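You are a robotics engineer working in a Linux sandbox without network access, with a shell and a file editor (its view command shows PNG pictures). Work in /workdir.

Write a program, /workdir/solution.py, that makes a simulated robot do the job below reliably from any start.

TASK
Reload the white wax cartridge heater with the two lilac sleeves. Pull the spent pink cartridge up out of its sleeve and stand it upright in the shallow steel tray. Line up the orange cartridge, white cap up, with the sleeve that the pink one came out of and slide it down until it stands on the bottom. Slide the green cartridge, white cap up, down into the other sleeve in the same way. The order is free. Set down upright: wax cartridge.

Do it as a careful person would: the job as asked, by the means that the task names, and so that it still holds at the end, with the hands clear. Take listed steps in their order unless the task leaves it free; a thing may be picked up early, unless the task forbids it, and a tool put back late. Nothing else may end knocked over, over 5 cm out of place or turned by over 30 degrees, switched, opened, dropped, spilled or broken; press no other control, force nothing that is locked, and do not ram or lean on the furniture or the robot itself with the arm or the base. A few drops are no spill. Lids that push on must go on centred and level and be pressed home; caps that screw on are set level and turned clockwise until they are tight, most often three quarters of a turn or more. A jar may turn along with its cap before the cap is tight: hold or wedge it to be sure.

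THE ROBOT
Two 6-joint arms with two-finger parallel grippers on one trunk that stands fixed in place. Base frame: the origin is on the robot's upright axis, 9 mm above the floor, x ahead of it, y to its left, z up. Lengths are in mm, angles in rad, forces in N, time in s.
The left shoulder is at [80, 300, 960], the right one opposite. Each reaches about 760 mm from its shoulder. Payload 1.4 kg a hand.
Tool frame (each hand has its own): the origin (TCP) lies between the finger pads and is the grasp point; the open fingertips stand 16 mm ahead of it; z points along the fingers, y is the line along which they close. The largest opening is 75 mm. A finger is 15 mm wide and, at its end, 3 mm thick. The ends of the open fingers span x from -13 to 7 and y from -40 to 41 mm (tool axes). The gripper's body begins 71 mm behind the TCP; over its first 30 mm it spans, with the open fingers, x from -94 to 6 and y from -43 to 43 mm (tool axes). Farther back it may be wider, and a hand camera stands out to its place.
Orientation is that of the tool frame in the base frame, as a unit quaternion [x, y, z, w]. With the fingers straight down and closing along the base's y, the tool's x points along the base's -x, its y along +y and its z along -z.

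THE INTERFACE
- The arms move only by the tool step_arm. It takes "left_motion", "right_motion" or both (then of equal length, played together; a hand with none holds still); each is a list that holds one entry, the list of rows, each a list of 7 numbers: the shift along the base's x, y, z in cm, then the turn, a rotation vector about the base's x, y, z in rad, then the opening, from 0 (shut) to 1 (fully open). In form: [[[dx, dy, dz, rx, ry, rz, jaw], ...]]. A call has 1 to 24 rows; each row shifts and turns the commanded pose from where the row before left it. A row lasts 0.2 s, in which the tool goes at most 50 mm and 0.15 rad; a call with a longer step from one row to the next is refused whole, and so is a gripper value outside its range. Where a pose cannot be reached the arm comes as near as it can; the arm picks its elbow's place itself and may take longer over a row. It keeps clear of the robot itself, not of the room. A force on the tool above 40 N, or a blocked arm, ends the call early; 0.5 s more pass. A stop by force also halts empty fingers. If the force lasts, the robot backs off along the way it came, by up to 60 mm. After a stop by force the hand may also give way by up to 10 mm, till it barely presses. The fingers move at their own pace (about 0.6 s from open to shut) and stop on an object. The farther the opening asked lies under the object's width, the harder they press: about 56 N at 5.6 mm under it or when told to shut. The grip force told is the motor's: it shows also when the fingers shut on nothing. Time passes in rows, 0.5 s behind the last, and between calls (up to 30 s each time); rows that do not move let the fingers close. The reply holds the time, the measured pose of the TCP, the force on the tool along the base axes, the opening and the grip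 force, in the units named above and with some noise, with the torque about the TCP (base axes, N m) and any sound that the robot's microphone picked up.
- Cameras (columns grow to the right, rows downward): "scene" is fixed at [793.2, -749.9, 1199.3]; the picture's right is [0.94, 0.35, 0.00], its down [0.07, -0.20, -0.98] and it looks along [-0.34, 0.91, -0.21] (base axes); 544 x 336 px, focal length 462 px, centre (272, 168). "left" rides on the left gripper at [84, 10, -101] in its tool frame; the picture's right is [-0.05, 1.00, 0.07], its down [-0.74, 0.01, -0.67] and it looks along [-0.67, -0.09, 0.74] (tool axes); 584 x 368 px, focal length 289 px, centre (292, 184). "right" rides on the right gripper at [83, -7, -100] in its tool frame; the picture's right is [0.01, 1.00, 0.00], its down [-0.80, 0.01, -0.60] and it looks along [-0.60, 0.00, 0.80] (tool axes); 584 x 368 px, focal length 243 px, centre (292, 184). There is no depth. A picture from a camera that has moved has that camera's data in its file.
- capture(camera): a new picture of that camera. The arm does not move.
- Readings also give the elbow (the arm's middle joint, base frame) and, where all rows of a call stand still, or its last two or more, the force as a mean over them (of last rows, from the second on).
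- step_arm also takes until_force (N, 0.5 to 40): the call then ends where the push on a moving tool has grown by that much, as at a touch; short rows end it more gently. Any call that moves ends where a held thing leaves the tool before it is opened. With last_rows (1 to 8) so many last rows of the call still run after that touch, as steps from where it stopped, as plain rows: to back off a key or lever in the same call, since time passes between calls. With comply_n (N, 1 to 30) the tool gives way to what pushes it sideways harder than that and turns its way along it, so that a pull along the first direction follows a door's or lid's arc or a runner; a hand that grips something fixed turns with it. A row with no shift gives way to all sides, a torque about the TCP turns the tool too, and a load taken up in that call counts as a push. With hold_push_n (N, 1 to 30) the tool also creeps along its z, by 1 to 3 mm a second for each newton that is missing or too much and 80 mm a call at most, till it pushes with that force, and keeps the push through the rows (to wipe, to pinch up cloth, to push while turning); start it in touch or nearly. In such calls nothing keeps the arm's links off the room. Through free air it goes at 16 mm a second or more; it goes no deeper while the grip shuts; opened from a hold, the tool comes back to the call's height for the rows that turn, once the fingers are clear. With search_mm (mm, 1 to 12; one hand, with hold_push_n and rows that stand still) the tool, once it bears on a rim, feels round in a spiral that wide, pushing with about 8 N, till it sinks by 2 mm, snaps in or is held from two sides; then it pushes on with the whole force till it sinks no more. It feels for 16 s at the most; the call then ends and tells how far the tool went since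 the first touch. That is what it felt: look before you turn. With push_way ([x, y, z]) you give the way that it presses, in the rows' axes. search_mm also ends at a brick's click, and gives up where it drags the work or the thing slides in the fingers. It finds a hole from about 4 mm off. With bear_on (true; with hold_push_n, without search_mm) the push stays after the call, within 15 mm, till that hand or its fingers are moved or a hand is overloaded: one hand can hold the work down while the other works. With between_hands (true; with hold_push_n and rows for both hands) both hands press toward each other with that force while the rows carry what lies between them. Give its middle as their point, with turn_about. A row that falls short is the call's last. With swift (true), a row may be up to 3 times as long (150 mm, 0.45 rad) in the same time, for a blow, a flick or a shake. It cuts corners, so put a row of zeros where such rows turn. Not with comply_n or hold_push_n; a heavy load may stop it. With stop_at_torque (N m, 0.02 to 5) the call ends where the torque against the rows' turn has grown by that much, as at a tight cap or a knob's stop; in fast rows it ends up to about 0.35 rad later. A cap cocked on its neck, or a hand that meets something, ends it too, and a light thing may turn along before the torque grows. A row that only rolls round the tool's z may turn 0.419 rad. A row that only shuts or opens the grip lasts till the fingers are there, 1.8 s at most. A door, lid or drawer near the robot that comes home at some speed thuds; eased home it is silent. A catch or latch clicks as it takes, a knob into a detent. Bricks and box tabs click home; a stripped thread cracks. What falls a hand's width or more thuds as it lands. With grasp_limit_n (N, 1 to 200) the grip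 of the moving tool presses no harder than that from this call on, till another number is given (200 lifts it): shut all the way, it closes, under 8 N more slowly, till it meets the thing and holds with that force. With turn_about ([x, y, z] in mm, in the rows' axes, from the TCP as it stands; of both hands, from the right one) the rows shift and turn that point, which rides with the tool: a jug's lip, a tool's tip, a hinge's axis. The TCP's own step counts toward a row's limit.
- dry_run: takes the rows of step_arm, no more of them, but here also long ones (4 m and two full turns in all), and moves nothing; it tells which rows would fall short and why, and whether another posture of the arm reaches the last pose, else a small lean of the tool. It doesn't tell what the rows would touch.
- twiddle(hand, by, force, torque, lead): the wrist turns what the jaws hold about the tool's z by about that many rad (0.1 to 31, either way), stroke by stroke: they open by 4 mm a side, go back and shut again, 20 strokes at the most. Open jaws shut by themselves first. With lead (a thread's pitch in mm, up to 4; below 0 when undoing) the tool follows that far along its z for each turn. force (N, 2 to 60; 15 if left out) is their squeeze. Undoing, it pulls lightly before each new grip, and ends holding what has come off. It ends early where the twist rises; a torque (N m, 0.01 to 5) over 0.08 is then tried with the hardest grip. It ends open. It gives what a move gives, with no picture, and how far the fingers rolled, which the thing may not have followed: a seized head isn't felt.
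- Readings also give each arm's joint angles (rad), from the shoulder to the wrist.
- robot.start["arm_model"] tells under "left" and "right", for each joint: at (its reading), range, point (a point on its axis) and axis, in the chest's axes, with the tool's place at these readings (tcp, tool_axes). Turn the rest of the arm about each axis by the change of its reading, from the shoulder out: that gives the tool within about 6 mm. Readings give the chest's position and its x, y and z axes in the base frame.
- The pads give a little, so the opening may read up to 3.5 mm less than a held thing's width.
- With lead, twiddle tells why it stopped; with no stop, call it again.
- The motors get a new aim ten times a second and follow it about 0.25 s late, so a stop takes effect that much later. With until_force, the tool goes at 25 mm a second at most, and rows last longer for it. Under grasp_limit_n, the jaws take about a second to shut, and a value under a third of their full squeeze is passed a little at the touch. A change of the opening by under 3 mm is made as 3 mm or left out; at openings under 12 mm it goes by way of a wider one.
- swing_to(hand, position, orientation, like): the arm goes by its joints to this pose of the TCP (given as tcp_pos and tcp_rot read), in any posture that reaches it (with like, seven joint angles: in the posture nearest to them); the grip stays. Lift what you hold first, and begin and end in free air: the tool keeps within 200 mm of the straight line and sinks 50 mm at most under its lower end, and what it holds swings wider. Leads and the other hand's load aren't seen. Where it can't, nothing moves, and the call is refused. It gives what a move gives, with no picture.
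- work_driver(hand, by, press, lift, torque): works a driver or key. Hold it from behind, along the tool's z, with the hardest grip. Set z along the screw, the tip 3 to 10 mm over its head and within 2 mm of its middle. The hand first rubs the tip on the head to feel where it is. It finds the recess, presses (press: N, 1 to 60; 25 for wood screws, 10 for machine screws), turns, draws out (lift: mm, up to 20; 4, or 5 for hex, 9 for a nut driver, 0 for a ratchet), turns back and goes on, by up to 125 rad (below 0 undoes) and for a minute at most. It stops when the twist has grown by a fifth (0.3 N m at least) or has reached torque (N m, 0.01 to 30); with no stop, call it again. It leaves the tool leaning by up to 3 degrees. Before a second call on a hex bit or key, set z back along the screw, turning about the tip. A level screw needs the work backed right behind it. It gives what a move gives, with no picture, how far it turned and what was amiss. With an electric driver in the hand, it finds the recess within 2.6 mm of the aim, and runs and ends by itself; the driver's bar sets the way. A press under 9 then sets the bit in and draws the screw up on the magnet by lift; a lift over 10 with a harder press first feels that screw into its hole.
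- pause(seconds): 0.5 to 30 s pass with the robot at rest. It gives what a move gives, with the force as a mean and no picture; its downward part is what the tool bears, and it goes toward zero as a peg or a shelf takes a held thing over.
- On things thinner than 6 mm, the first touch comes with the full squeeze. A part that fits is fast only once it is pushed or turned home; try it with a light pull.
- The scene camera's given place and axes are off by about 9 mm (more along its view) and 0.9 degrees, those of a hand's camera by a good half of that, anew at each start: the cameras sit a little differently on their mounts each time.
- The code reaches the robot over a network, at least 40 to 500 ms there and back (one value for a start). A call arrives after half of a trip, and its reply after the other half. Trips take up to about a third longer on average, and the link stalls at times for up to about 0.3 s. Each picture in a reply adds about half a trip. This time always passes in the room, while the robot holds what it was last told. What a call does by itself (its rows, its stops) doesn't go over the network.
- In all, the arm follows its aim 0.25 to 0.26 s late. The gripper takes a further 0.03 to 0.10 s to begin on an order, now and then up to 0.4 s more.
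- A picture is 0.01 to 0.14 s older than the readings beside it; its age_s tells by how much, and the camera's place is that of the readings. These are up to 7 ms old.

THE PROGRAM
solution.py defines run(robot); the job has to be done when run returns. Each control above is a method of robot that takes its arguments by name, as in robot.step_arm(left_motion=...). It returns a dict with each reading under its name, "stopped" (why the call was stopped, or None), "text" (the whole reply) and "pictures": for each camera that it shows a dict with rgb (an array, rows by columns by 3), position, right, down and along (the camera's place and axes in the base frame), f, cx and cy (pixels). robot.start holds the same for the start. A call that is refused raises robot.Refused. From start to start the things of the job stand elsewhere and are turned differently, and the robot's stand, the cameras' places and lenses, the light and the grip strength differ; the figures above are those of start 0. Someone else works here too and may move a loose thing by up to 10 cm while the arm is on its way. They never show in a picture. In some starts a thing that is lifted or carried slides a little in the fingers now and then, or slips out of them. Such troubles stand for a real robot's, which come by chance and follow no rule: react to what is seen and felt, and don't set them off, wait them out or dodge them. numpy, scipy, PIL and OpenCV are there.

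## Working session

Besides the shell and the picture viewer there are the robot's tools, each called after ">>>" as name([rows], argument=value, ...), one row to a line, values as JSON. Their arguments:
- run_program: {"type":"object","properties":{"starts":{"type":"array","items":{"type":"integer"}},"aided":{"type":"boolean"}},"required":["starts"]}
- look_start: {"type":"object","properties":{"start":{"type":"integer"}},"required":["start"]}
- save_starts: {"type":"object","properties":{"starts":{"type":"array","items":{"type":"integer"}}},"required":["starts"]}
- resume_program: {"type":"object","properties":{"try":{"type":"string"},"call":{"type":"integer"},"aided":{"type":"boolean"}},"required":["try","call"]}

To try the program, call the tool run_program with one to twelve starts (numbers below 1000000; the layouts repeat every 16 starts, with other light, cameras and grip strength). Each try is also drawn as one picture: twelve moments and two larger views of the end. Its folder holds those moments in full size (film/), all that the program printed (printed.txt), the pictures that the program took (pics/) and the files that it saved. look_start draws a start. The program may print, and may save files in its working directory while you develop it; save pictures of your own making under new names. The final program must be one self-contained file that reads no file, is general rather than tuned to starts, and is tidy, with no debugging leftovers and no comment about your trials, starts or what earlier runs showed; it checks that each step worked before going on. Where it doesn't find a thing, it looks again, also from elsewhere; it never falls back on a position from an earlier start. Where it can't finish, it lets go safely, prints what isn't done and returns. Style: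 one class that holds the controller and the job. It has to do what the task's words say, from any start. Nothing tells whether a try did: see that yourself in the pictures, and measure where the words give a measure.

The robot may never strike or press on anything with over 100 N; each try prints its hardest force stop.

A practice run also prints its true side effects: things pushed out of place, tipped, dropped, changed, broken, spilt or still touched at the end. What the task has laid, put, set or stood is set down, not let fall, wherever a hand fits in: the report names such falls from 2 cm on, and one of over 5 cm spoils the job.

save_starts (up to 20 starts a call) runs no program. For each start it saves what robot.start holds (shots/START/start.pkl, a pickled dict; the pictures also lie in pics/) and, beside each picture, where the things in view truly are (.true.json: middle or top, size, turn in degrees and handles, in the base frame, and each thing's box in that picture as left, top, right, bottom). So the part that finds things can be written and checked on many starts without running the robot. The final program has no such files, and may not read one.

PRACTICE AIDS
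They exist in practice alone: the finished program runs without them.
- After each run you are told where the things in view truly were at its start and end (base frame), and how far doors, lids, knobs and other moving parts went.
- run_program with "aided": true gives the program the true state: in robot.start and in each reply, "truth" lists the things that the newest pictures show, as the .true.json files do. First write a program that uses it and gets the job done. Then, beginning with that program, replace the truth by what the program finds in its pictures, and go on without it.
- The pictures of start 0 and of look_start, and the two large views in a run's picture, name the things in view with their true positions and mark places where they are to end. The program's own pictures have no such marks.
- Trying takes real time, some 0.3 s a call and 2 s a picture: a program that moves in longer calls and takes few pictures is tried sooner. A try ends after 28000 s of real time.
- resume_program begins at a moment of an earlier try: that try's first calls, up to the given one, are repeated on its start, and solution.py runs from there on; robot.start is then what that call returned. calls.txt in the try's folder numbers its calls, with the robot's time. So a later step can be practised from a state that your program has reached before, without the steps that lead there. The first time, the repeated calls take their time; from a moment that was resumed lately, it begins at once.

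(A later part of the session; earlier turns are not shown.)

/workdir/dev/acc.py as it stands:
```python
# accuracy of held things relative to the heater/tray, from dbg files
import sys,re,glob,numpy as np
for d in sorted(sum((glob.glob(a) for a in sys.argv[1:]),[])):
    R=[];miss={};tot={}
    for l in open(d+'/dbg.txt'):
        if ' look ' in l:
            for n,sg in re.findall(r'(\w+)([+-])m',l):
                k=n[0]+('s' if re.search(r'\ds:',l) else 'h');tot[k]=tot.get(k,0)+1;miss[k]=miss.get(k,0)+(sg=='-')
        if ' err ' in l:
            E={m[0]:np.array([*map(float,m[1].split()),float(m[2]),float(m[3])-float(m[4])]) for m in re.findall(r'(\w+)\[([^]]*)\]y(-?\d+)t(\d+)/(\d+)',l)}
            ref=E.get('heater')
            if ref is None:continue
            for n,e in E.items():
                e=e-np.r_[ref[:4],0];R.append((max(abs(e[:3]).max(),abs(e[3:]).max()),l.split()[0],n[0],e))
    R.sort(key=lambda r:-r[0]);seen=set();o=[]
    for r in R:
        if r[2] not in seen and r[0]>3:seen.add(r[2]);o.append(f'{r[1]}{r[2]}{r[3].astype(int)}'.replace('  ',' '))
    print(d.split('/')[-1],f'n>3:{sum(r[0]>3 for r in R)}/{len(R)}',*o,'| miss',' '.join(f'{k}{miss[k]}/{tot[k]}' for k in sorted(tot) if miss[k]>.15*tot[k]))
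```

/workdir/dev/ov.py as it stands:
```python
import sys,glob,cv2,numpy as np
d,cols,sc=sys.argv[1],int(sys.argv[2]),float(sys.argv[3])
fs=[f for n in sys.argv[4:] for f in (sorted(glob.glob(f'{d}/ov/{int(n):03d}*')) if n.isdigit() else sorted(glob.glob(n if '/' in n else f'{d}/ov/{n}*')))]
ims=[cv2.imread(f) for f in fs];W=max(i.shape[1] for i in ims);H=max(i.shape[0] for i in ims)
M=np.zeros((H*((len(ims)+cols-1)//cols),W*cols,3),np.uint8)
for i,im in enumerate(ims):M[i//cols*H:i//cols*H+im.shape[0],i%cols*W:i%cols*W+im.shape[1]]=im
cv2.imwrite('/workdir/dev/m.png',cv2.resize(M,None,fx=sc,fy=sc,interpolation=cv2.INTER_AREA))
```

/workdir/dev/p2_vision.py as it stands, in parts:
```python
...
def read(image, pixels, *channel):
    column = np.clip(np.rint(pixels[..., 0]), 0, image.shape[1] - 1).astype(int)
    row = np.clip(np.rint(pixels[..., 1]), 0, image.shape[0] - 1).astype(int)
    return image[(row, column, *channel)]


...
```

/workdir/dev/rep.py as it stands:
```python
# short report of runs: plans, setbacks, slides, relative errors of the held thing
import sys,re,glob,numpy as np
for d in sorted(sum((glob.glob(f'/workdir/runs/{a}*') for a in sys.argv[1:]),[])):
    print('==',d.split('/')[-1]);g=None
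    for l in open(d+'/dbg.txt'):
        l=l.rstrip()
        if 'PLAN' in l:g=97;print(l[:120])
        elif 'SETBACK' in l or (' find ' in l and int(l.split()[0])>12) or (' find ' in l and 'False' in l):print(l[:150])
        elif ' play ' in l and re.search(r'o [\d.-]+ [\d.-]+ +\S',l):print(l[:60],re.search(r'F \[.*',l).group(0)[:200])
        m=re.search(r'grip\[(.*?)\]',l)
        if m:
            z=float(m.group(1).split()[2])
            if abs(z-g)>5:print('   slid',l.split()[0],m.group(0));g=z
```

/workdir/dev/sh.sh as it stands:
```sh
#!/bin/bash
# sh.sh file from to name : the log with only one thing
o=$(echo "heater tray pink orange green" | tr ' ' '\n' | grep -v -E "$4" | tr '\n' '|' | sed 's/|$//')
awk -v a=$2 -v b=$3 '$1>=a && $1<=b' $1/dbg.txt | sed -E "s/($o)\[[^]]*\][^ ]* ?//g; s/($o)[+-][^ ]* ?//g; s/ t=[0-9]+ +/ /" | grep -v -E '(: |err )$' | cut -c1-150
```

>>> run_program(starts=[2,3,4,6,7,8], aided=true)

```text
start 2: the program ran to its end; ended at 310 s after 265 calls; force stops 0; side effects: none; picture: runs/008_start2/film.png
truly, at the start (base frame, mm): rose wax cartridge middle [582.0, -85.0, 986.0], turned -97.0 degrees; kidney tray top [629.0, 49.0, 864.0], turned -24.0 degrees; honey wax cartridge middle [721.0, 227.0, 928.0], turned -116.0 degrees; left cartridge sleeve top [582.0, -85.0, 919.0], turned -97.0 degrees; aloe wax cartridge middle [604.0, -253.0, 928.0], turned -160.0 degrees; wax cartridge heater middle [563.0, -119.0, 927.0], turned -97.0 degrees; wax cartridge heater switch middle [505.0, -62.0, 887.0], turned to -0.0 degrees (shut 0.0, open 50.0); water jug middle [533.0, -619.0, 924.0], turned 83.0 degrees; wax cartridge heater cord middle [722.0, -198.0, 872.0]; kidney tray middle [629.0,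 49.0, 871.0], turned -24.0 degrees; teal mask bowl middle [791.0, -256.0, 894.0], turned -7.0 degrees; wax bead cup middle [760.0, -484.0, 904.0], turned -7.0 degrees; top tool drawer middle [665.0, 50.0, 707.0], slid to 0.0 (shut 0.0, open 336.0); ultrasonic skin scrubber power button middle [810.0, 144.0, 953.0], slid to -0.0 (shut 0.0, open 4.0)
truly, at the end (base frame, mm): rose wax cartridge middle [627.0, 52.0, 932.0], turned -84.0 degrees; kidney tray top [629.0, 49.0, 864.0], turned -24.0 degrees; honey wax cartridge middle [579.0, -85.0, 986.0], turned -96.0 degrees; left cartridge sleeve top [582.0, -84.0, 919.0], turned -96.0 degrees; aloe wax cartridge middle [573.0, -156.0, 986.0], turned 89.0 degrees; right cartridge sleeve top [574.0, -156.0, 919.0], turned -96.0 degrees; wax cartridge heater switch middle [504.0, -62.0, 887.0], turned to -0.0 degrees (shut 0.0, open 50.0); wax cartridge heater middle [562.0, -119.0, 927.0], turned -96.0 degrees; kidney tray middle [629.0, 49.0, 871.0], turned -24.0 degrees
truly, parts that move: wax cartridge heater switch turns from 0 (shut) to 50 (open) degrees: -0 at the start, -0 to -0 on the way, -0 at the end; top tool drawer slides from 0 (shut) to 336 (open) mm: 0 at the start, 0 to 0 on the way, 0 at the end; ultrasonic skin scrubber power button slides from 0 (shut) to 4 (open) mm: -0 at the start, -0 to -0 on the way, -0 at the end; bench scale tare button slides from 0 (shut) to 2 (open) mm: -0 at the start, -0 to -0 on the way, -0 at the end; wax tin heater dial turns from 0 (shut) to 180 (open) degrees: 0 at the start, 0 to 0 on the way, 0 at the end
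Setback: the left arm was stopped: stopped in row 4 (left hand): the arm was blocked; the commanded pose is now the measured one.
The heater is reloaded and the spent cartridge stands in the tray.

start 3: the program ran to its end; ended at 266 s after 200 calls; force stops 0; side effects: none; picture: runs/008_start3/film.png
truly, at the start (base frame, mm): rose wax cartridge middle [632.0, -37.0, 976.0], turned -89.0 degrees; kidney tray top [666.0, 119.0, 854.0], turned -17.0 degrees; honey wax cartridge middle [542.0, 354.0, 918.0], turned 180.0 degrees; left cartridge sleeve top [632.0, -37.0, 909.0], turned -89.0 degrees; aloe wax cartridge middle [634.0, -200.0, 918.0], turned -38.0 degrees; right cartridge sleeve top [633.0, -109.0, 909.0], turned -89.0 degrees; wax cartridge heater switch middle [552.0, -25.0, 877.0], turned to -0.0 degrees (shut 0.0, open 50.0); wax cartridge heater middle [617.0, -73.0, 917.0], turned -89.0 degrees; kidney tray middle [666.0, 119.0, 861.0], turned -17.0 degrees; water jug middle [656.0, -573.0, 914.0], turned 91.0 degrees; top tool drawer middle [695.0, 108.0, 697.0], slid to 0.0 (shut 0.0, open 336.0); wax cartridge heater cord middle [785.0, -124.0, 866.0]; ultrasonic skin scrubber middle [838.0, 222.0, 929.0], turned -89.0 degrees
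truly, at the end (base frame, mm): rose wax cartridge middle [651.0, 125.0, 922.0], turned -58.0 degrees; kidney tray top [666.0, 119.0, 854.0], turned -17.0 degrees; honey wax cartridge middle [562.0, 309.0, 863.0], turned -162.0 degrees; left cartridge sleeve top [632.0, -37.0, 909.0], turned -89.0 degrees; aloe wax cartridge middle [636.0, -111.0, 976.0], turned -89.0 degrees; right cartridge sleeve top [633.0, -109.0, 909.0], turned -89.0 degrees; wax cartridge heater switch middle [552.0, -25.0, 877.0], turned to -0.0 degrees (shut 0.0, open 50.0); wax cartridge heater middle [617.0, -73.0, 917.0], turned -89.0 degrees; kidney tray middle [666.0, 119.0, 861.0], turned -17.0 degrees
truly, parts that move: wax cartridge heater switch turns from 0 (shut) to 50 (open) degrees: -0 at the start, -0 to -0 on the way, -0 at the end; top tool drawer slides from 0 (shut) to 336 (open) mm: 0 at the start, 0 to 0 on the way, 0 at the end; ultrasonic skin scrubber power button slides from 0 (shut) to 4 (open) mm: -0 at the start, -0 to -0 on the way, -0 at the end
Setback: the right hand holds nothing.
Setback: no grasp takes the orange cartridge to its goal.
Setback: no grasp takes the orange cartridge to its goal.
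Setback: no grasp takes the orange cartridge to its goal.
Setback: no grasp takes the orange cartridge to its goal.
Setback: no grasp takes the orange cartridge to its goal.
Setback: no grasp takes the orange cartridge to its goal.
Setback: no grasp takes the orange cartridge to its goal.
Setback: no grasp takes the orange cartridge to its goal.

start 4: the program ran to its end; ended at 292 s after 200 calls; force stops 0; side effects: none; picture: runs/008_start4/film.png
truly, at the start (base frame, mm): rose wax cartridge middle [608.0, -52.0, 984.0], turned -91.0 degrees; kidney tray top [636.0, 88.0, 862.0], turned 9.0 degrees; honey wax cartridge middle [628.0, 265.0, 926.0], turned -157.0 degrees; aloe wax cartridge middle [639.0, -400.0, 926.0], turned -138.0 degrees; right cartridge sleeve top [607.0, -124.0, 917.0], turned -91.0 degrees; wax cartridge heater middle [592.0, -88.0, 925.0], turned -91.0 degrees; kidney tray middle [636.0, 88.0, 869.0], turned 9.0 degrees; water jug middle [612.0, -588.0, 922.0], turned 89.0 degrees; top tool drawer middle [676.0, 91.0, 704.0], slid to 0.0 (shut 0.0, open 336.0); wax cartridge heater cord middle [761.0, -140.0, 879.0]; open clay mask pot middle [826.0, -321.0, 879.0], turned -91.0 degrees; teal mask bowl middle [819.0, -192.0, 892.0], turned 1.0 degrees; silicone practice pad middle [828.0, 379.0, 866.0], turned -91.0 degrees; ultrasonic skin scrubber middle [824.0, 199.0, 936.0], turned -91.0 degrees; wax bead cup middle [825.0, -431.0, 902.0], turned -1.0 degrees
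truly, at the end (base frame, mm): rose wax cartridge middle [627.0, 86.0, 930.0], turned -71.0 degrees; kidney tray top [636.0, 88.0, 862.0], turned 9.0 degrees; honey wax cartridge middle [608.0, -53.0, 984.0], turned 89.0 degrees; left cartridge sleeve top [608.0, -52.0, 917.0], turned -91.0 degrees; aloe wax cartridge middle [604.0, -125.0, 984.0], turned -91.0 degrees; right cartridge sleeve top [607.0, -124.0, 917.0], turned -91.0 degrees; wax cartridge heater switch middle [529.0, -37.0, 885.0], turned to -0.0 degrees (shut 0.0, open 50.0); wax cartridge heater middle [592.0, -88.0, 925.0], turned -91.0 degrees; kidney tray middle [636.0, 88.0, 869.0], turned 9.0 degrees
truly, parts that move: top tool drawer slides from 0 (shut) to 336 (open) mm: 0 at the start, 0 to 0 on the way, 0 at the end; wax cartridge heater switch turns from 0 (shut) to 50 (open) degrees: -0 at the start, -0 to -0 on the way, -0 at the end; ultrasonic skin scrubber power button slides from 0 (shut) to 4 (open) mm: -0 at the start, -0 to -0 on the way, -0 at the end; bench scale tare button slides from 0 (shut) to 2 (open) mm: -0 at the start, -0 to -0 on the way, -0 at the end; vortex mixer switch turns from 0 (shut) to 50 (open) degrees: -0 at the start, -0 to -0 on the way, -0 at the end; wax tin heater dial turns from 0 (shut) to 180 (open) degrees: 0 at the start, 0 to 0 on the way, 0 at the end
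The heater is reloaded and the spent cartridge stands in the tray.

start 6: the program ran to its end; ended at 255 s after 205 calls; force stops 0; side effects: none; picture: runs/008_start6/film.png
truly, at the start (base frame, mm): rose wax cartridge middle [577.0, -135.0, 977.0], turned -96.0 degrees; kidney tray top [616.0, -2.0, 856.0], turned 4.0 degrees; honey wax cartridge middle [670.0, 155.0, 919.0], turned -147.0 degrees; left cartridge sleeve top [577.0, -135.0, 911.0], turned -96.0 degrees; aloe wax cartridge middle [519.0, -373.0, 919.0], turned 24.0 degrees; right cartridge sleeve top [570.0, -206.0, 911.0], turned -96.0 degrees; wax cartridge heater middle [558.0, -169.0, 919.0], turned -96.0 degrees; wax cartridge heater switch middle [499.0, -113.0, 878.0], turned to -0.0 degrees (shut 0.0, open 50.0); wax cartridge heater cord middle [724.0, -238.0, 867.0]; teal mask bowl middle [754.0, -301.0, 885.0], turned -44.0 degrees; kidney tray middle [616.0, -2.0, 863.0], turned 4.0 degrees; water jug middle [536.0, -670.0, 915.0], turned 84.0 degrees; open clay mask pot middle [772.0, -421.0, 873.0], turned -96.0 degrees; wax bead cup middle [761.0, -530.0, 895.0], turned -6.0 degrees; mask brush middle [817.0, -199.0, 859.0], turned -6.0 degrees; top tool drawer middle [656.0, 2.0, 698.0], slid to 0.0 (shut 0.0, open 336.0)
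truly, at the end (base frame, mm): rose wax cartridge middle [622.0, -2.0, 923.0], turned -96.0 degrees; kidney tray top [616.0, -2.0, 856.0], turned 4.0 degrees; honey wax cartridge middle [579.0, -135.0, 977.0], turned -96.0 degrees; left cartridge sleeve top [576.0, -134.0, 911.0], turned -95.0 degrees; aloe wax cartridge middle [571.0, -206.0, 977.0], turned 85.0 degrees; right cartridge sleeve top [570.0, -206.0, 911.0], turned -95.0 degrees; wax cartridge heater switch middle [498.0, -113.0, 878.0], turned to -0.0 degrees (shut 0.0, open 50.0); wax cartridge heater middle [558.0, -169.0, 919.0], turned -95.0 degrees; kidney tray middle [616.0, -2.0, 863.0], turned 4.0 degrees
truly, parts that move: wax cartridge heater switch turns from 0 (shut) to 50 (open) degrees: -0 at the start, -0 to -0 on the way, -0 at the end; top tool drawer slides from 0 (shut) to 336 (open) mm: 0 at the start, 0 to 0 on the way, 0 at the end; ultrasonic skin scrubber power button slides from 0 (shut) to 4 (open) mm: -0 at the start, -0 to -0 on the way, -0 at the end; bench scale tare button slides from 0 (shut) to 2 (open) mm: -0 at the start, -0 to -0 on the way, -0 at the end
The heater is reloaded and the spent cartridge stands in the tray.

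start 7: the program ran to its end; ended at 289 s after 209 calls; force stops 0; side effects: none; picture: runs/008_start7/film.png
truly, at the start (base frame, mm): rose wax cartridge middle [598.0, -129.0, 981.0], turned -94.0 degrees; kidney tray top [647.0, 21.0, 859.0], turned 11.0 degrees; honey wax cartridge middle [545.0, 197.0, 923.0], turned 35.0 degrees; left cartridge sleeve top [598.0, -129.0, 914.0], turned -94.0 degrees; aloe wax cartridge middle [544.0, -369.0, 923.0], turned 55.0 degrees; right cartridge sleeve top [593.0, -201.0, 914.0], turned -94.0 degrees; wax cartridge heater switch middle [520.0, -109.0, 882.0], turned to -0.0 degrees (shut 0.0, open 50.0); wax cartridge heater middle [580.0, -164.0, 922.0], turned -94.0 degrees; wax cartridge heater cord middle [743.0, -236.0, 867.0]; kidney tray middle [647.0, 21.0, 866.0], turned 11.0 degrees; water jug middle [572.0, -665.0, 919.0], turned 86.0 degrees; teal mask bowl middle [814.0, -291.0, 889.0], turned -4.0 degrees; open clay mask pot middle [801.0, -410.0, 876.0], turned -94.0 degrees; mask brush middle [816.0, -193.0, 863.0], turned -14.0 degrees; top tool drawer middle [675.0, 10.0, 702.0], slid to 0.0 (shut 0.0, open 336.0); silicone practice pad middle [843.0, 289.0, 863.0], turned -94.0 degrees
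truly, at the end (base frame, mm): rose wax cartridge middle [636.0, 20.0, 927.0], turned -69.0 degrees; kidney tray top [647.0, 21.0, 859.0], turned 11.0 degrees; honey wax cartridge middle [595.0, -131.0, 981.0], turned -94.0 degrees; left cartridge sleeve top [598.0, -129.0, 914.0], turned -94.0 degrees; aloe wax cartridge middle [592.0, -201.0, 981.0], turned 87.0 degrees; right cartridge sleeve top [593.0, -201.0, 914.0], turned -94.0 degrees; wax cartridge heater switch middle [520.0, -109.0, 882.0], turned to -0.0 degrees (shut 0.0, open 50.0); wax cartridge heater middle [580.0, -164.0, 922.0], turned -94.0 degrees; kidney tray middle [647.0, 21.0, 866.0], turned 11.0 degrees
truly, parts that move: wax cartridge heater switch turns from 0 (shut) to 50 (open) degrees: -0 at the start, -0 to -0 on the way, -0 at the end; top tool drawer slides from 0 (shut) to 336 (open) mm: 0 at the start, 0 to 0 on the way, 0 at the end; ultrasonic skin scrubber power button slides from 0 (shut) to 4 (open) mm: -0 at the start, -0 to -0 on the way, -0 at the end
The heater is reloaded and the spent cartridge stands in the tray.

start 8: the program ran to its end; ended at 248 s after 205 calls; force stops 0; side effects: none; picture: runs/008_start8/film.png
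truly, at the start (base frame, mm): rose wax cartridge middle [600.0, -99.0, 992.0], turned -92.0 degrees; kidney tray top [640.0, 52.0, 870.0], turned 6.0 degrees; honey wax cartridge middle [660.0, 220.0, 934.0], turned 70.0 degrees; aloe wax cartridge middle [644.0, -343.0, 934.0], turned -118.0 degrees; right cartridge sleeve top [598.0, -171.0, 925.0], turned -92.0 degrees; wax cartridge heater switch middle [521.0, -83.0, 893.0], turned to -0.0 degrees (shut 0.0, open 50.0); wax cartridge heater middle [584.0, -135.0, 933.0], turned -92.0 degrees; kidney tray middle [640.0, 52.0, 877.0], turned 6.0 degrees; wax cartridge heater cord middle [751.0, -193.0, 882.0]; water jug middle [597.0, -636.0, 930.0], turned 88.0 degrees; teal mask bowl middle [799.0, -248.0, 900.0], turned -56.0 degrees; top tool drawer middle [670.0, 43.0, 713.0], slid to 0.0 (shut 0.0, open 336.0); silicone practice pad middle [826.0, 329.0, 874.0], turned -92.0 degrees
truly, at the end (base frame, mm): rose wax cartridge middle [634.0, 53.0, 938.0], turned -74.0 degrees; kidney tray top [640.0, 52.0, 870.0], turned 6.0 degrees; honey wax cartridge middle [603.0, -98.0, 992.0], turned 88.0 degrees; left cartridge sleeve top [600.0, -99.0, 925.0], turned -92.0 degrees; aloe wax cartridge middle [600.0, -173.0, 992.0], turned -92.0 degrees; right cartridge sleeve top [598.0, -171.0, 925.0], turned -92.0 degrees; wax cartridge heater switch middle [521.0, -83.0, 893.0], turned to -0.0 degrees (shut 0.0, open 50.0); wax cartridge heater middle [584.0, -135.0, 933.0], turned -92.0 degrees; kidney tray middle [640.0, 52.0, 877.0], turned 6.0 degrees
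truly, parts that move: wax cartridge heater switch turns from 0 (shut) to 50 (open) degrees: -0 at the start, -0 to -0 on the way, -0 at the end; top tool drawer slides from 0 (shut) to 336 (open) mm: 0 at the start, 0 to 0 on the way, 0 at the end; ultrasonic skin scrubber power button slides from 0 (shut) to 4 (open) mm: -0 at the start, -0 to -0 on the way, -0 at the end
The heater is reloaded and the spent cartridge stands in the tray.
```

```bash
cd /workdir; python3 dev/rep.py 008 | grep -v "PLAN pink" | sed 's/ t=[0-9]*//' | cut -c1-130 | uniq -f3 | head -70; python3 dev/acc.py 'runs/008*'; grep -B8 "blocked" runs/008_start2/dbg.txt | head -9| cut -c1-160
```

```text
== 008_start2
 61 PLAN green right w 23.0 pitch 40 from [629 -178 97] 27 to None [610 -325 97] -45 cost 2.73 1.3s
103 PLAN green right w 50.0 pitch 32 from [616 -323 97] 45 to heater [588 -86 155] 0 cost 0.42 1.7s
155 PLAN orange left w 50.0 pitch 14 from [688 312 97] -20 to heater [587 -15 155] 0 cost 3.29 1.7s
207   play l 4 at [594.7 -23.2 231.3] off [6.4 -7.5 26 F [-10 8 -1] o 49.8 37.4 stopped in row 4 (left hand): the arm was blocked;
207 SETBACK in line_up the left arm was stopped: stopped in row 4 (left hand): the arm was blocked; the commanded pose is now the 
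207 SETBACK in put the left arm was stopped: stopped in row 4 (left hand): the arm was blocked; the commanded pose is now the meas
211 PLAN orange left w 50.0 pitch 12 from [593 -24 232] -0 to heater [588 -16 157] 0 cost 1.43 1.8s
== 008_start3
 62 PLAN green right w 50.0 pitch 25 from [628 -209 97] 50 to heater [630 -119 155] 1 cost 0.56 1.4s
116 PLAN orange left w 23.0 pitch 50 from [545 345 97] -1 to None [560 225 97] -45 cost 4.74 1.6s
158 PLAN orange right w 50.0 pitch 14 from [563 221 97] 45 to heater [627 -48 155] 0 cost 1.96 1.9s
   slid 173 grip[-7.9 0.1 130.7]
174   play r 14 at [542.6 153.5 241.1] off [-19.0 52.7 F [-1 -0 0] o 0.0 36.7 stopped in row 9 (right hand): the held thing left t
174 SETBACK in put the right hand holds nothing
179 find orange () {} False  2.5s
179 find orange () {'lying': True} True [582.4 236.3 10.2] 7.8s
== 008_start4
 59 PLAN green right w 50.0 pitch 25 from [643 -394 97] -47 to heater [608 -118 155] -0 cost 0.56 1.6s
107 PLAN orange left w 23.0 pitch 40 from [624 272 97] 23 to None [560 200 97] -45 cost 4.33 2.1s
149 PLAN orange right w 50.0 pitch 19 from [562 196 97] 45 to heater [607 -46 155] -0 cost 1.85 2.2s
== 008_start6
 55 PLAN green right w 50.0 pitch 40 from [550 -319 97] -60 to heater [585 -148 155] 0 cost 0.51 1.5s
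101 PLAN orange left w 50.0 pitch 25 from [649 221 97] -52 to None [560 175 97] 30 cost 4.30 2.3s
153 PLAN orange right w 50.0 pitch 25 from [565 175 97] 31 to heater [583 -77 155] 0 cost 1.13 2.5s
== 008_start7
 60 PLAN green right w 50.0 pitch 32 from [567 -334 97] -30 to heater [606 -163 155] 0 cost 0.43 1.4s
107 PLAN orange left w 23.0 pitch 40 from [529 231 97] 39 to None [560 175 97] -45 cost 3.83 1.9s
   slid 122 grip[-0.1 1.2 112.8]
   slid 127 grip[0.1 2.4 107.3]
147 PLAN orange right w 50.0 pitch 25 from [565 171 97] 44 to heater [604 -90 155] -0 cost 1.59 2.0s
== 008_start8
 55 PLAN green right w 50.0 pitch 25 from [660 -328 97] -27 to heater [610 -157 155] -0 cost 0.46 1.3s
 99 PLAN orange left w 50.0 pitch 32 from [661 235 97] -18 to None [560 175 97] 30 cost 3.65 1.8s
141 PLAN orange right w 50.0 pitch 19 from [563 175 97] 30 to heater [609 -85 155] -0 cost 1.09 2.1s
008_start2 n>3:16/359 205o[ 2  1 -10 -2 -1] 265g[ 2 0 1 -5 0] 205p[ 2 4 2 -1 0] 205t[ 4 1 2 -1 0] | miss oh13/63
008_start3 n>3:7/334 68g[ 1 0 -1 -5 0] 145o[-2 4 0 0 0] | miss 
008_start4 n>3:0/300 | miss 
008_start6 n>3:89/310 7o[ 3 -1 1 7 0] 15p[2 0 1 5 0] 125t[ 5 -2 0 0 0] | miss 
008_start7 n>3:88/320 122o[ -6  2 -17  0  0] 140t[-5 2 -1 0 0] 63g[ 2 -2 0 -4 0] 140p[-4 1 -1 0 0] | miss 
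008_start8 n>3:2/305 58g[ 2 -1 0 -6 0] | miss 
200 t=246   play l 5 at [596.2 -20.3 223.1] off [8.9 -5.0 19.3] [-2.9 -3.3 0.6] F [-6 4 14] o 49.8 36.2  
201 t=247   play l 4 at [595.8 -21.4 219.7] off [8.3 -5.7 14.9] [-2.2 -3.0 0.5] F [-4 0 17] o 49.8 36.2  
202 t=249   play l 4 at [595.3 -21.7 218.7] off [7.8 -6.0 13.9] [-2.2 -2.9 0.4] F [-4 1 18] o 49.8 36.2  
205 t=249   look 203l: green-m0.32c0.93n48s5 orange+m0.82c1.00n67s5
205 t=249   look 204r: heater+m0.74c1.00n61s7 tray+m0.87c1.00n9s0 pink+m0.78c0.90n19s0 green+m0.79c0.67n23s17 orange-m0.51c0.62n17s1
205 t=249   look 205s: heater+m0.79c0.94n41s4 tray+m0.78c1.00n28s0 pink+m0.84c0.89n28s0 orange+m0.76c0.61n18s5
205 t=249   err pink[-1 8 1]y0t0/0 orange[-1 5 -11]y-1t3/4 green[-2 5 0]y0t0/1 heater[-3 4 -1]y1t0/1 tray[1 5 1]y0t0/0 grip[1.3 0.3 99.0]
206 t=251   play l 4 at [593.1 -22.8 217.4] off [4.8 -7.0 13.0] [-2.2 -2.0 0.9] F [-3 0 20] o 49.8 36.7  
207 t=253   play l 4 at [594.7 -23.2 231.3] off [6.4 -7.5 26.8] [-4.5 -5.3 0.9] F [-10 8 -1] o 49.8 37.4 stopped in row 4 (left hand): the arm was blocked; the 
```

```bash
cd /workdir && dev/sh.sh runs/008_start3 167 174 orange; echo; dev/sh.sh runs/008_start2 174 200 "orange|heater" | grep -v "play l 2"; python3 dev/ov.py runs/008_start2 3 0.48 197 198 199 203 204 205 'runs/008_start3/ov/17[23]*' 'runs/008_start7/ov/121*'
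```

```text
167 play r 2 at [562.9 222.1 97.9] off [0.3 0.2 0.7] [0.2 -0.0 -0.1] F [-3 -1 2] o 66.6 0.1  
168 look 168r: orange+m0.82c0.82n65s1
168 err orange[-4 3 5]y-1t1/0 
169 play r 2 at [562.9 221.4 95.3] off [-0.9 0.5 -1.9] [-0.1 0.0 -0.2] F [-5 -4 -0] o 66.6 0.0  
170 play r 3 at [563.1 219.9 93.4] off [0.2 -1.4 -2.0] [-0.4 0.3 0.1] F [-7 -8 0] o 49.7 40.3  
171 play r 8 at [563.1 220.1 132.6] off [0.1 -1.1 -5.0] [-0.7 0.6 -0.1] F [-8 -9 -3] o 49.7 39.0  
171 PUT
173 look 172r: orange+m0.75c1.00n58s7
173 look 173l: orange+m0.86c0.96n22s1
173 err orange[-6 3 4]y-0t1/2 grip[-7.9 0.1 130.7]
173 route right clear [-1 -1 19] via [531 176 222 577 -3 335 619 -48 285]
174 play r 14 at [542.6 153.5 241.1] off [-19.0 52.7 -32.7] [-0.7 -1.4 7.4] F [-1 -0 0] o 0.0 36.7 stopped in row 9 (right hand): the held thing left 
174 SETBACK in put the right hand holds nothing
174 SURVEY
174 route left clear [217 61 61] via [299 372 288 327 257 282 345 210 275]

174 play l 16 at [623.9 166.7 313.9] off [2.4 0.8 6.4] [1.5 -0.6 -0.0] F [-3 1 -4] o 49.8 36.8  
175 play l 16 at [585.2 -15.2 260.2] off [-1.1 -0.1 6.2] [0.6 -0.9 0.1] F [6 -6 3] o 49.8 36.9  
175 LINE_UP 86.0
178 look 176l: orange+m0.76c1.00n67s4
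178 look 177r: heater+m0.76c1.00n67s1 orange-m0.60c0.53n27s6
178 look 178s: heater+m0.76c0.95n49s1 orange+m0.74c0.74n22s4
178 err orange[1 7 2]y0t3/2 heater[-1 5 2]y1t0/0 grip[-1.4 0.1 97.9]
179 play l 4 at [584.9 -13.8 244.2] off [-0.2 1.4 2.0] [0.2 -0.3 0.1] F [-2 1 -1] o 49.8 36.8  
183 look 181l: orange+m0.75c1.00n67s4
183 look 182r: heater+m0.76c1.00n66s1 orange-m0.59c0.60n26s8
183 look 183s: heater+m0.80c0.96n46s3 orange+m0.81c0.78n21s6
183 err orange[0 7 2]y1t0/2 heater[-1 4 2]y1t0/0 grip[-0.7 0.0 98.4]
184 play l 12 at [587.6 -17.9 229.3] off [2.1 -3.0 26.5] [-2.9 -3.4 0.1] F [3 -4 6] o 49.8 36.7  
184 LINE_UP 48.0
187 look 185l: orange+m0.78c1.00n65s5
187 look 186r: heater+m0.73c1.00n62s1 orange-m0.52c0.56n19s3
187 look 187s: heater+m0.79c0.92n40s1 orange+m0.81c0.70n19s3
187 err orange[1 6 0]y-0t5/3 heater[-1 5 1]y1t0/0 grip[0.7 0.2 99.3]
188 play l 5 at [590.1 -19.6 227.4] off [3.1 -4.5 22.0] [-2.8 -3.0 0.4] F [-7 4 1] o 49.8 36.8  
189 play l 5 at [590.5 -20.1 226.2] off [3.4 -4.7 20.8] [-2.6 -3.0 -0.1] F [2 -4 10] o 49.8 37.2  
190 play l 5 at [590.6 -20.2 225.1] off [3.5 -4.8 19.7] [-2.5 -3.1 0.0] F [-0 -3 11] o 49.8 36.9  
193 look 191l: orange+m0.80c1.00n65s5
193 look 192r: heater+m0.72c1.00n62s0 orange-m0.49c0.50n19s3
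193 look 193s: heater+m0.80c0.95n40s0 orange+m0.79c0.73n19s4
193 err orange[0 6 -0]y1t4/3 heater[-1 5 0]y1t0/0 grip[1.0 0.2 99.3]
194 play l 5 at [590.5 -20.1 227.5] off [3.1 -4.7 22.4] [-2.6 -2.8 -0.0] F [0 -3 12] o 49.8 36.6  
195 play l 5 at [591.7 -20.6 225.1] off [4.3 -5.1 19.8] [-2.0 -2.7 -0.1] F [-5 1 12] o 49.8 37.2  
196 play l 4 at [592.9 -20.7 224.0] off [5.6 -5.3 18.8] [-2.0 -2.6 0.2] F [-2 0 15] o 49.8 37.4  
199 look 197l: orange+m0.81c1.00n67s0
199 look 198r: heater+m0.76c1.00n61s3 orange-m0.56c0.50n18s6
199 look 199s: heater+m0.80c0.98n40s2 orange+m0.80c0.68n18s5
199 err orange[0 6 -4]y-0t3/3 heater[-2 5 0]y1t0/1 grip[0.7 0.3 98.7]
200 play l 5 at [596.2 -20.3 223.1] off [8.9 -5.0 19.3] [-2.9 -3.3 0.6] F [-6 4 14] o 49.8 36.2  
```

View /workdir/dev/m.png

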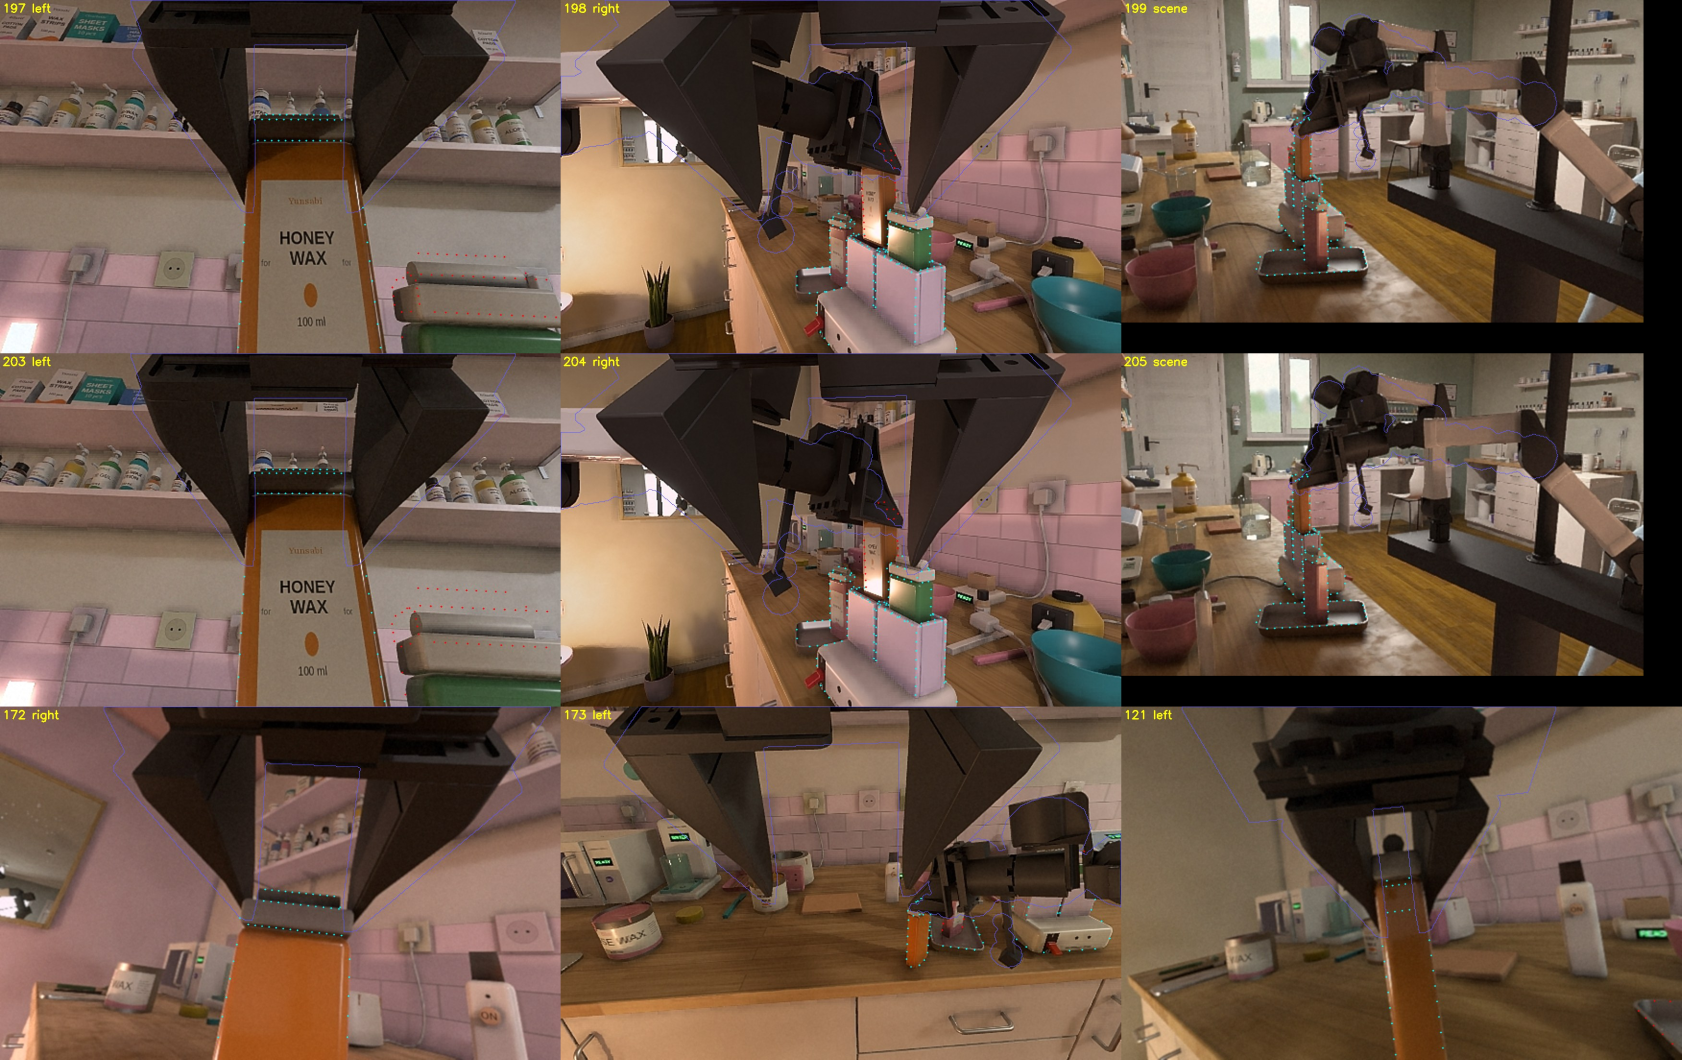

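```bash
cd /workdir && cat > dev/hov.py <<'E'
# last look at hover over a sleeve, and how the way down went
import sys,re,glob,numpy as np
for d in sorted(sum((glob.glob(f'/workdir/runs/{a}') for a in sys.argv[2:]),[])):
    L=open(d+'/dbg.txt').read().split('\n');R=open('/tmp/r/'+d.split('/')[-1]+'/dbg.txt').read().split('\n') if sys.argv[1]=='r' else L
    for i,l in enumerate(L):
        if 'PLAN' in l:name,hand=l.split()[3:5]
        if re.search(r'LINE_UP [89]\d',l):
            j=i+1
            while not re.search(r' (LINE_UP|TOUCH|SETBACK|LOWER)',L[j]):j+=1
            k=max(k for k in range(i,j) if ' err ' in L[k]);no=L[k].split()[0]
            ls=[x for x in R if x.split()[:1]==[no]];e=[x for x in ls if ' err ' in x][0]
            E={m[0]:(np.array([*map(float,m[1].split()),float(m[2])]),m[3]+'/'+m[4]) for m in re.findall(r'(\w+)\[([^]]*)\]y(-?\d+)t(\d+)/(\d+)',e)}
            fits=[re.search(r'\d([lrs]):',x).group(1)+(re.findall(name+r'(\S+)',x)or['?'])[0] for x in ls if ' look ' in x]
            print(d.split('/')[-1],no,name[0],hand[0],(E[name][0]-E['heater'][0]).astype(int) if name in E else '',E.get(name,'  ')[1],*fits)
E
python3 dev/hov.py l '007*' '008*'
```

```text
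007_start0 72 g r [-2  0  2  0] 1/2 r+m0.76c1.00n71s1 l+m0.72c0.81n23s4 s+m0.80c0.60n27s5
007_start0 146 o r [0 0 0 0] 0/1 r+m0.80c1.00n62s0 l+m0.70c1.00n17s8 s+m0.74c0.61n25s5
007_start0 185 o r [-1  1  1  0] 1/0 r+m0.82c1.00n62s0 l+m0.69c1.00n36s7 s+m0.74c0.78n24s3
007_start1 148 g r [ 2 -1 -1  0] 0/1 r+m0.77c1.00n71s6 l+m0.67c1.00n24s2 s-m0.62c0.00n16s5
007_start1 231 o r [ 0 -1  0  0] 0/2 r+m0.75c1.00n69s0 l+m0.73c1.00n23s8 s+m0.78c1.00n18s2
007_start5 119 g r [0 1 0 0] 0/0 r+m0.75c0.88n70s0 l+m0.77c0.96n24s1 s+m0.80c0.86n32s3
007_start5 227 o r [ 1 -1  1  0] 0/0 r+m0.83c1.00n68s0 l? s+m0.81c1.00n26s3
008_start2 132 g r [ 0 -1  0 -1] 0/1 r+m0.73c1.00n69s0 l+m0.75c0.88n29s1 s+m0.72c0.99n20s0
008_start2 183 o l [1 3 0 0] 0/2 l+m0.75c1.00n67s4 r-m0.59c0.60n26s8 s+m0.81c0.78n21s6
008_start2 223 o l [ 1  2 -1 -2] 1/3 l+m0.80c1.00n65s1 r-m0.52c0.51n27s3 s+m0.81c0.84n22s11
008_start3 93 g r [1 0 0 0] 0/2 r+m0.76c1.00n68s6 l+m0.73c1.00n27s3 s+m0.76c0.74n22s1
008_start4 82 g r [ 0 -1  0 -1] 0/0 r+m0.79c1.00n70s1 l+m0.76c1.00n24s1 s+m0.80c0.83n24s0
008_start4 177 o r [ 0 -1  0  0] 0/0 r+m0.80c1.00n66s1 l+m0.83c1.00n18s5 s+m0.73c0.74n18s1
008_start6 78 g r [0 0 0 1] 1/1 r+m0.75c1.00n75s0 l+m0.82c1.00n22s2 s+m0.71c0.77n20s0
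008_start6 180 o r [ 1 -1 -1  2] 1/0 r+m0.75c1.00n72s2 l+m0.76c1.00n12s2 s+m0.73c0.78n25s4
008_start7 78 g r [-1 -1 -1  0] 0/1 r+m0.84c1.00n67s2 l+m0.81c0.98n25s3 s+m0.65c0.60n19s0
008_start7 173 o r [-2  1 -1  0] 1/1 r+m0.80c1.00n64s4 l+m0.65c1.00n15s3 s+m0.73c0.66n22s2
008_start8 78 g r [ 0 -1 -1  0] 0/0 r+m0.81c1.00n69s0 l+m0.73c1.00n25s1 s+m0.77c0.73n26s1
008_start8 167 o r [-1  1 -1  0] 0/0 r+m0.80c1.00n64s5 l+m0.74c1.00n16s6 s+m0.75c0.82n21s1
```

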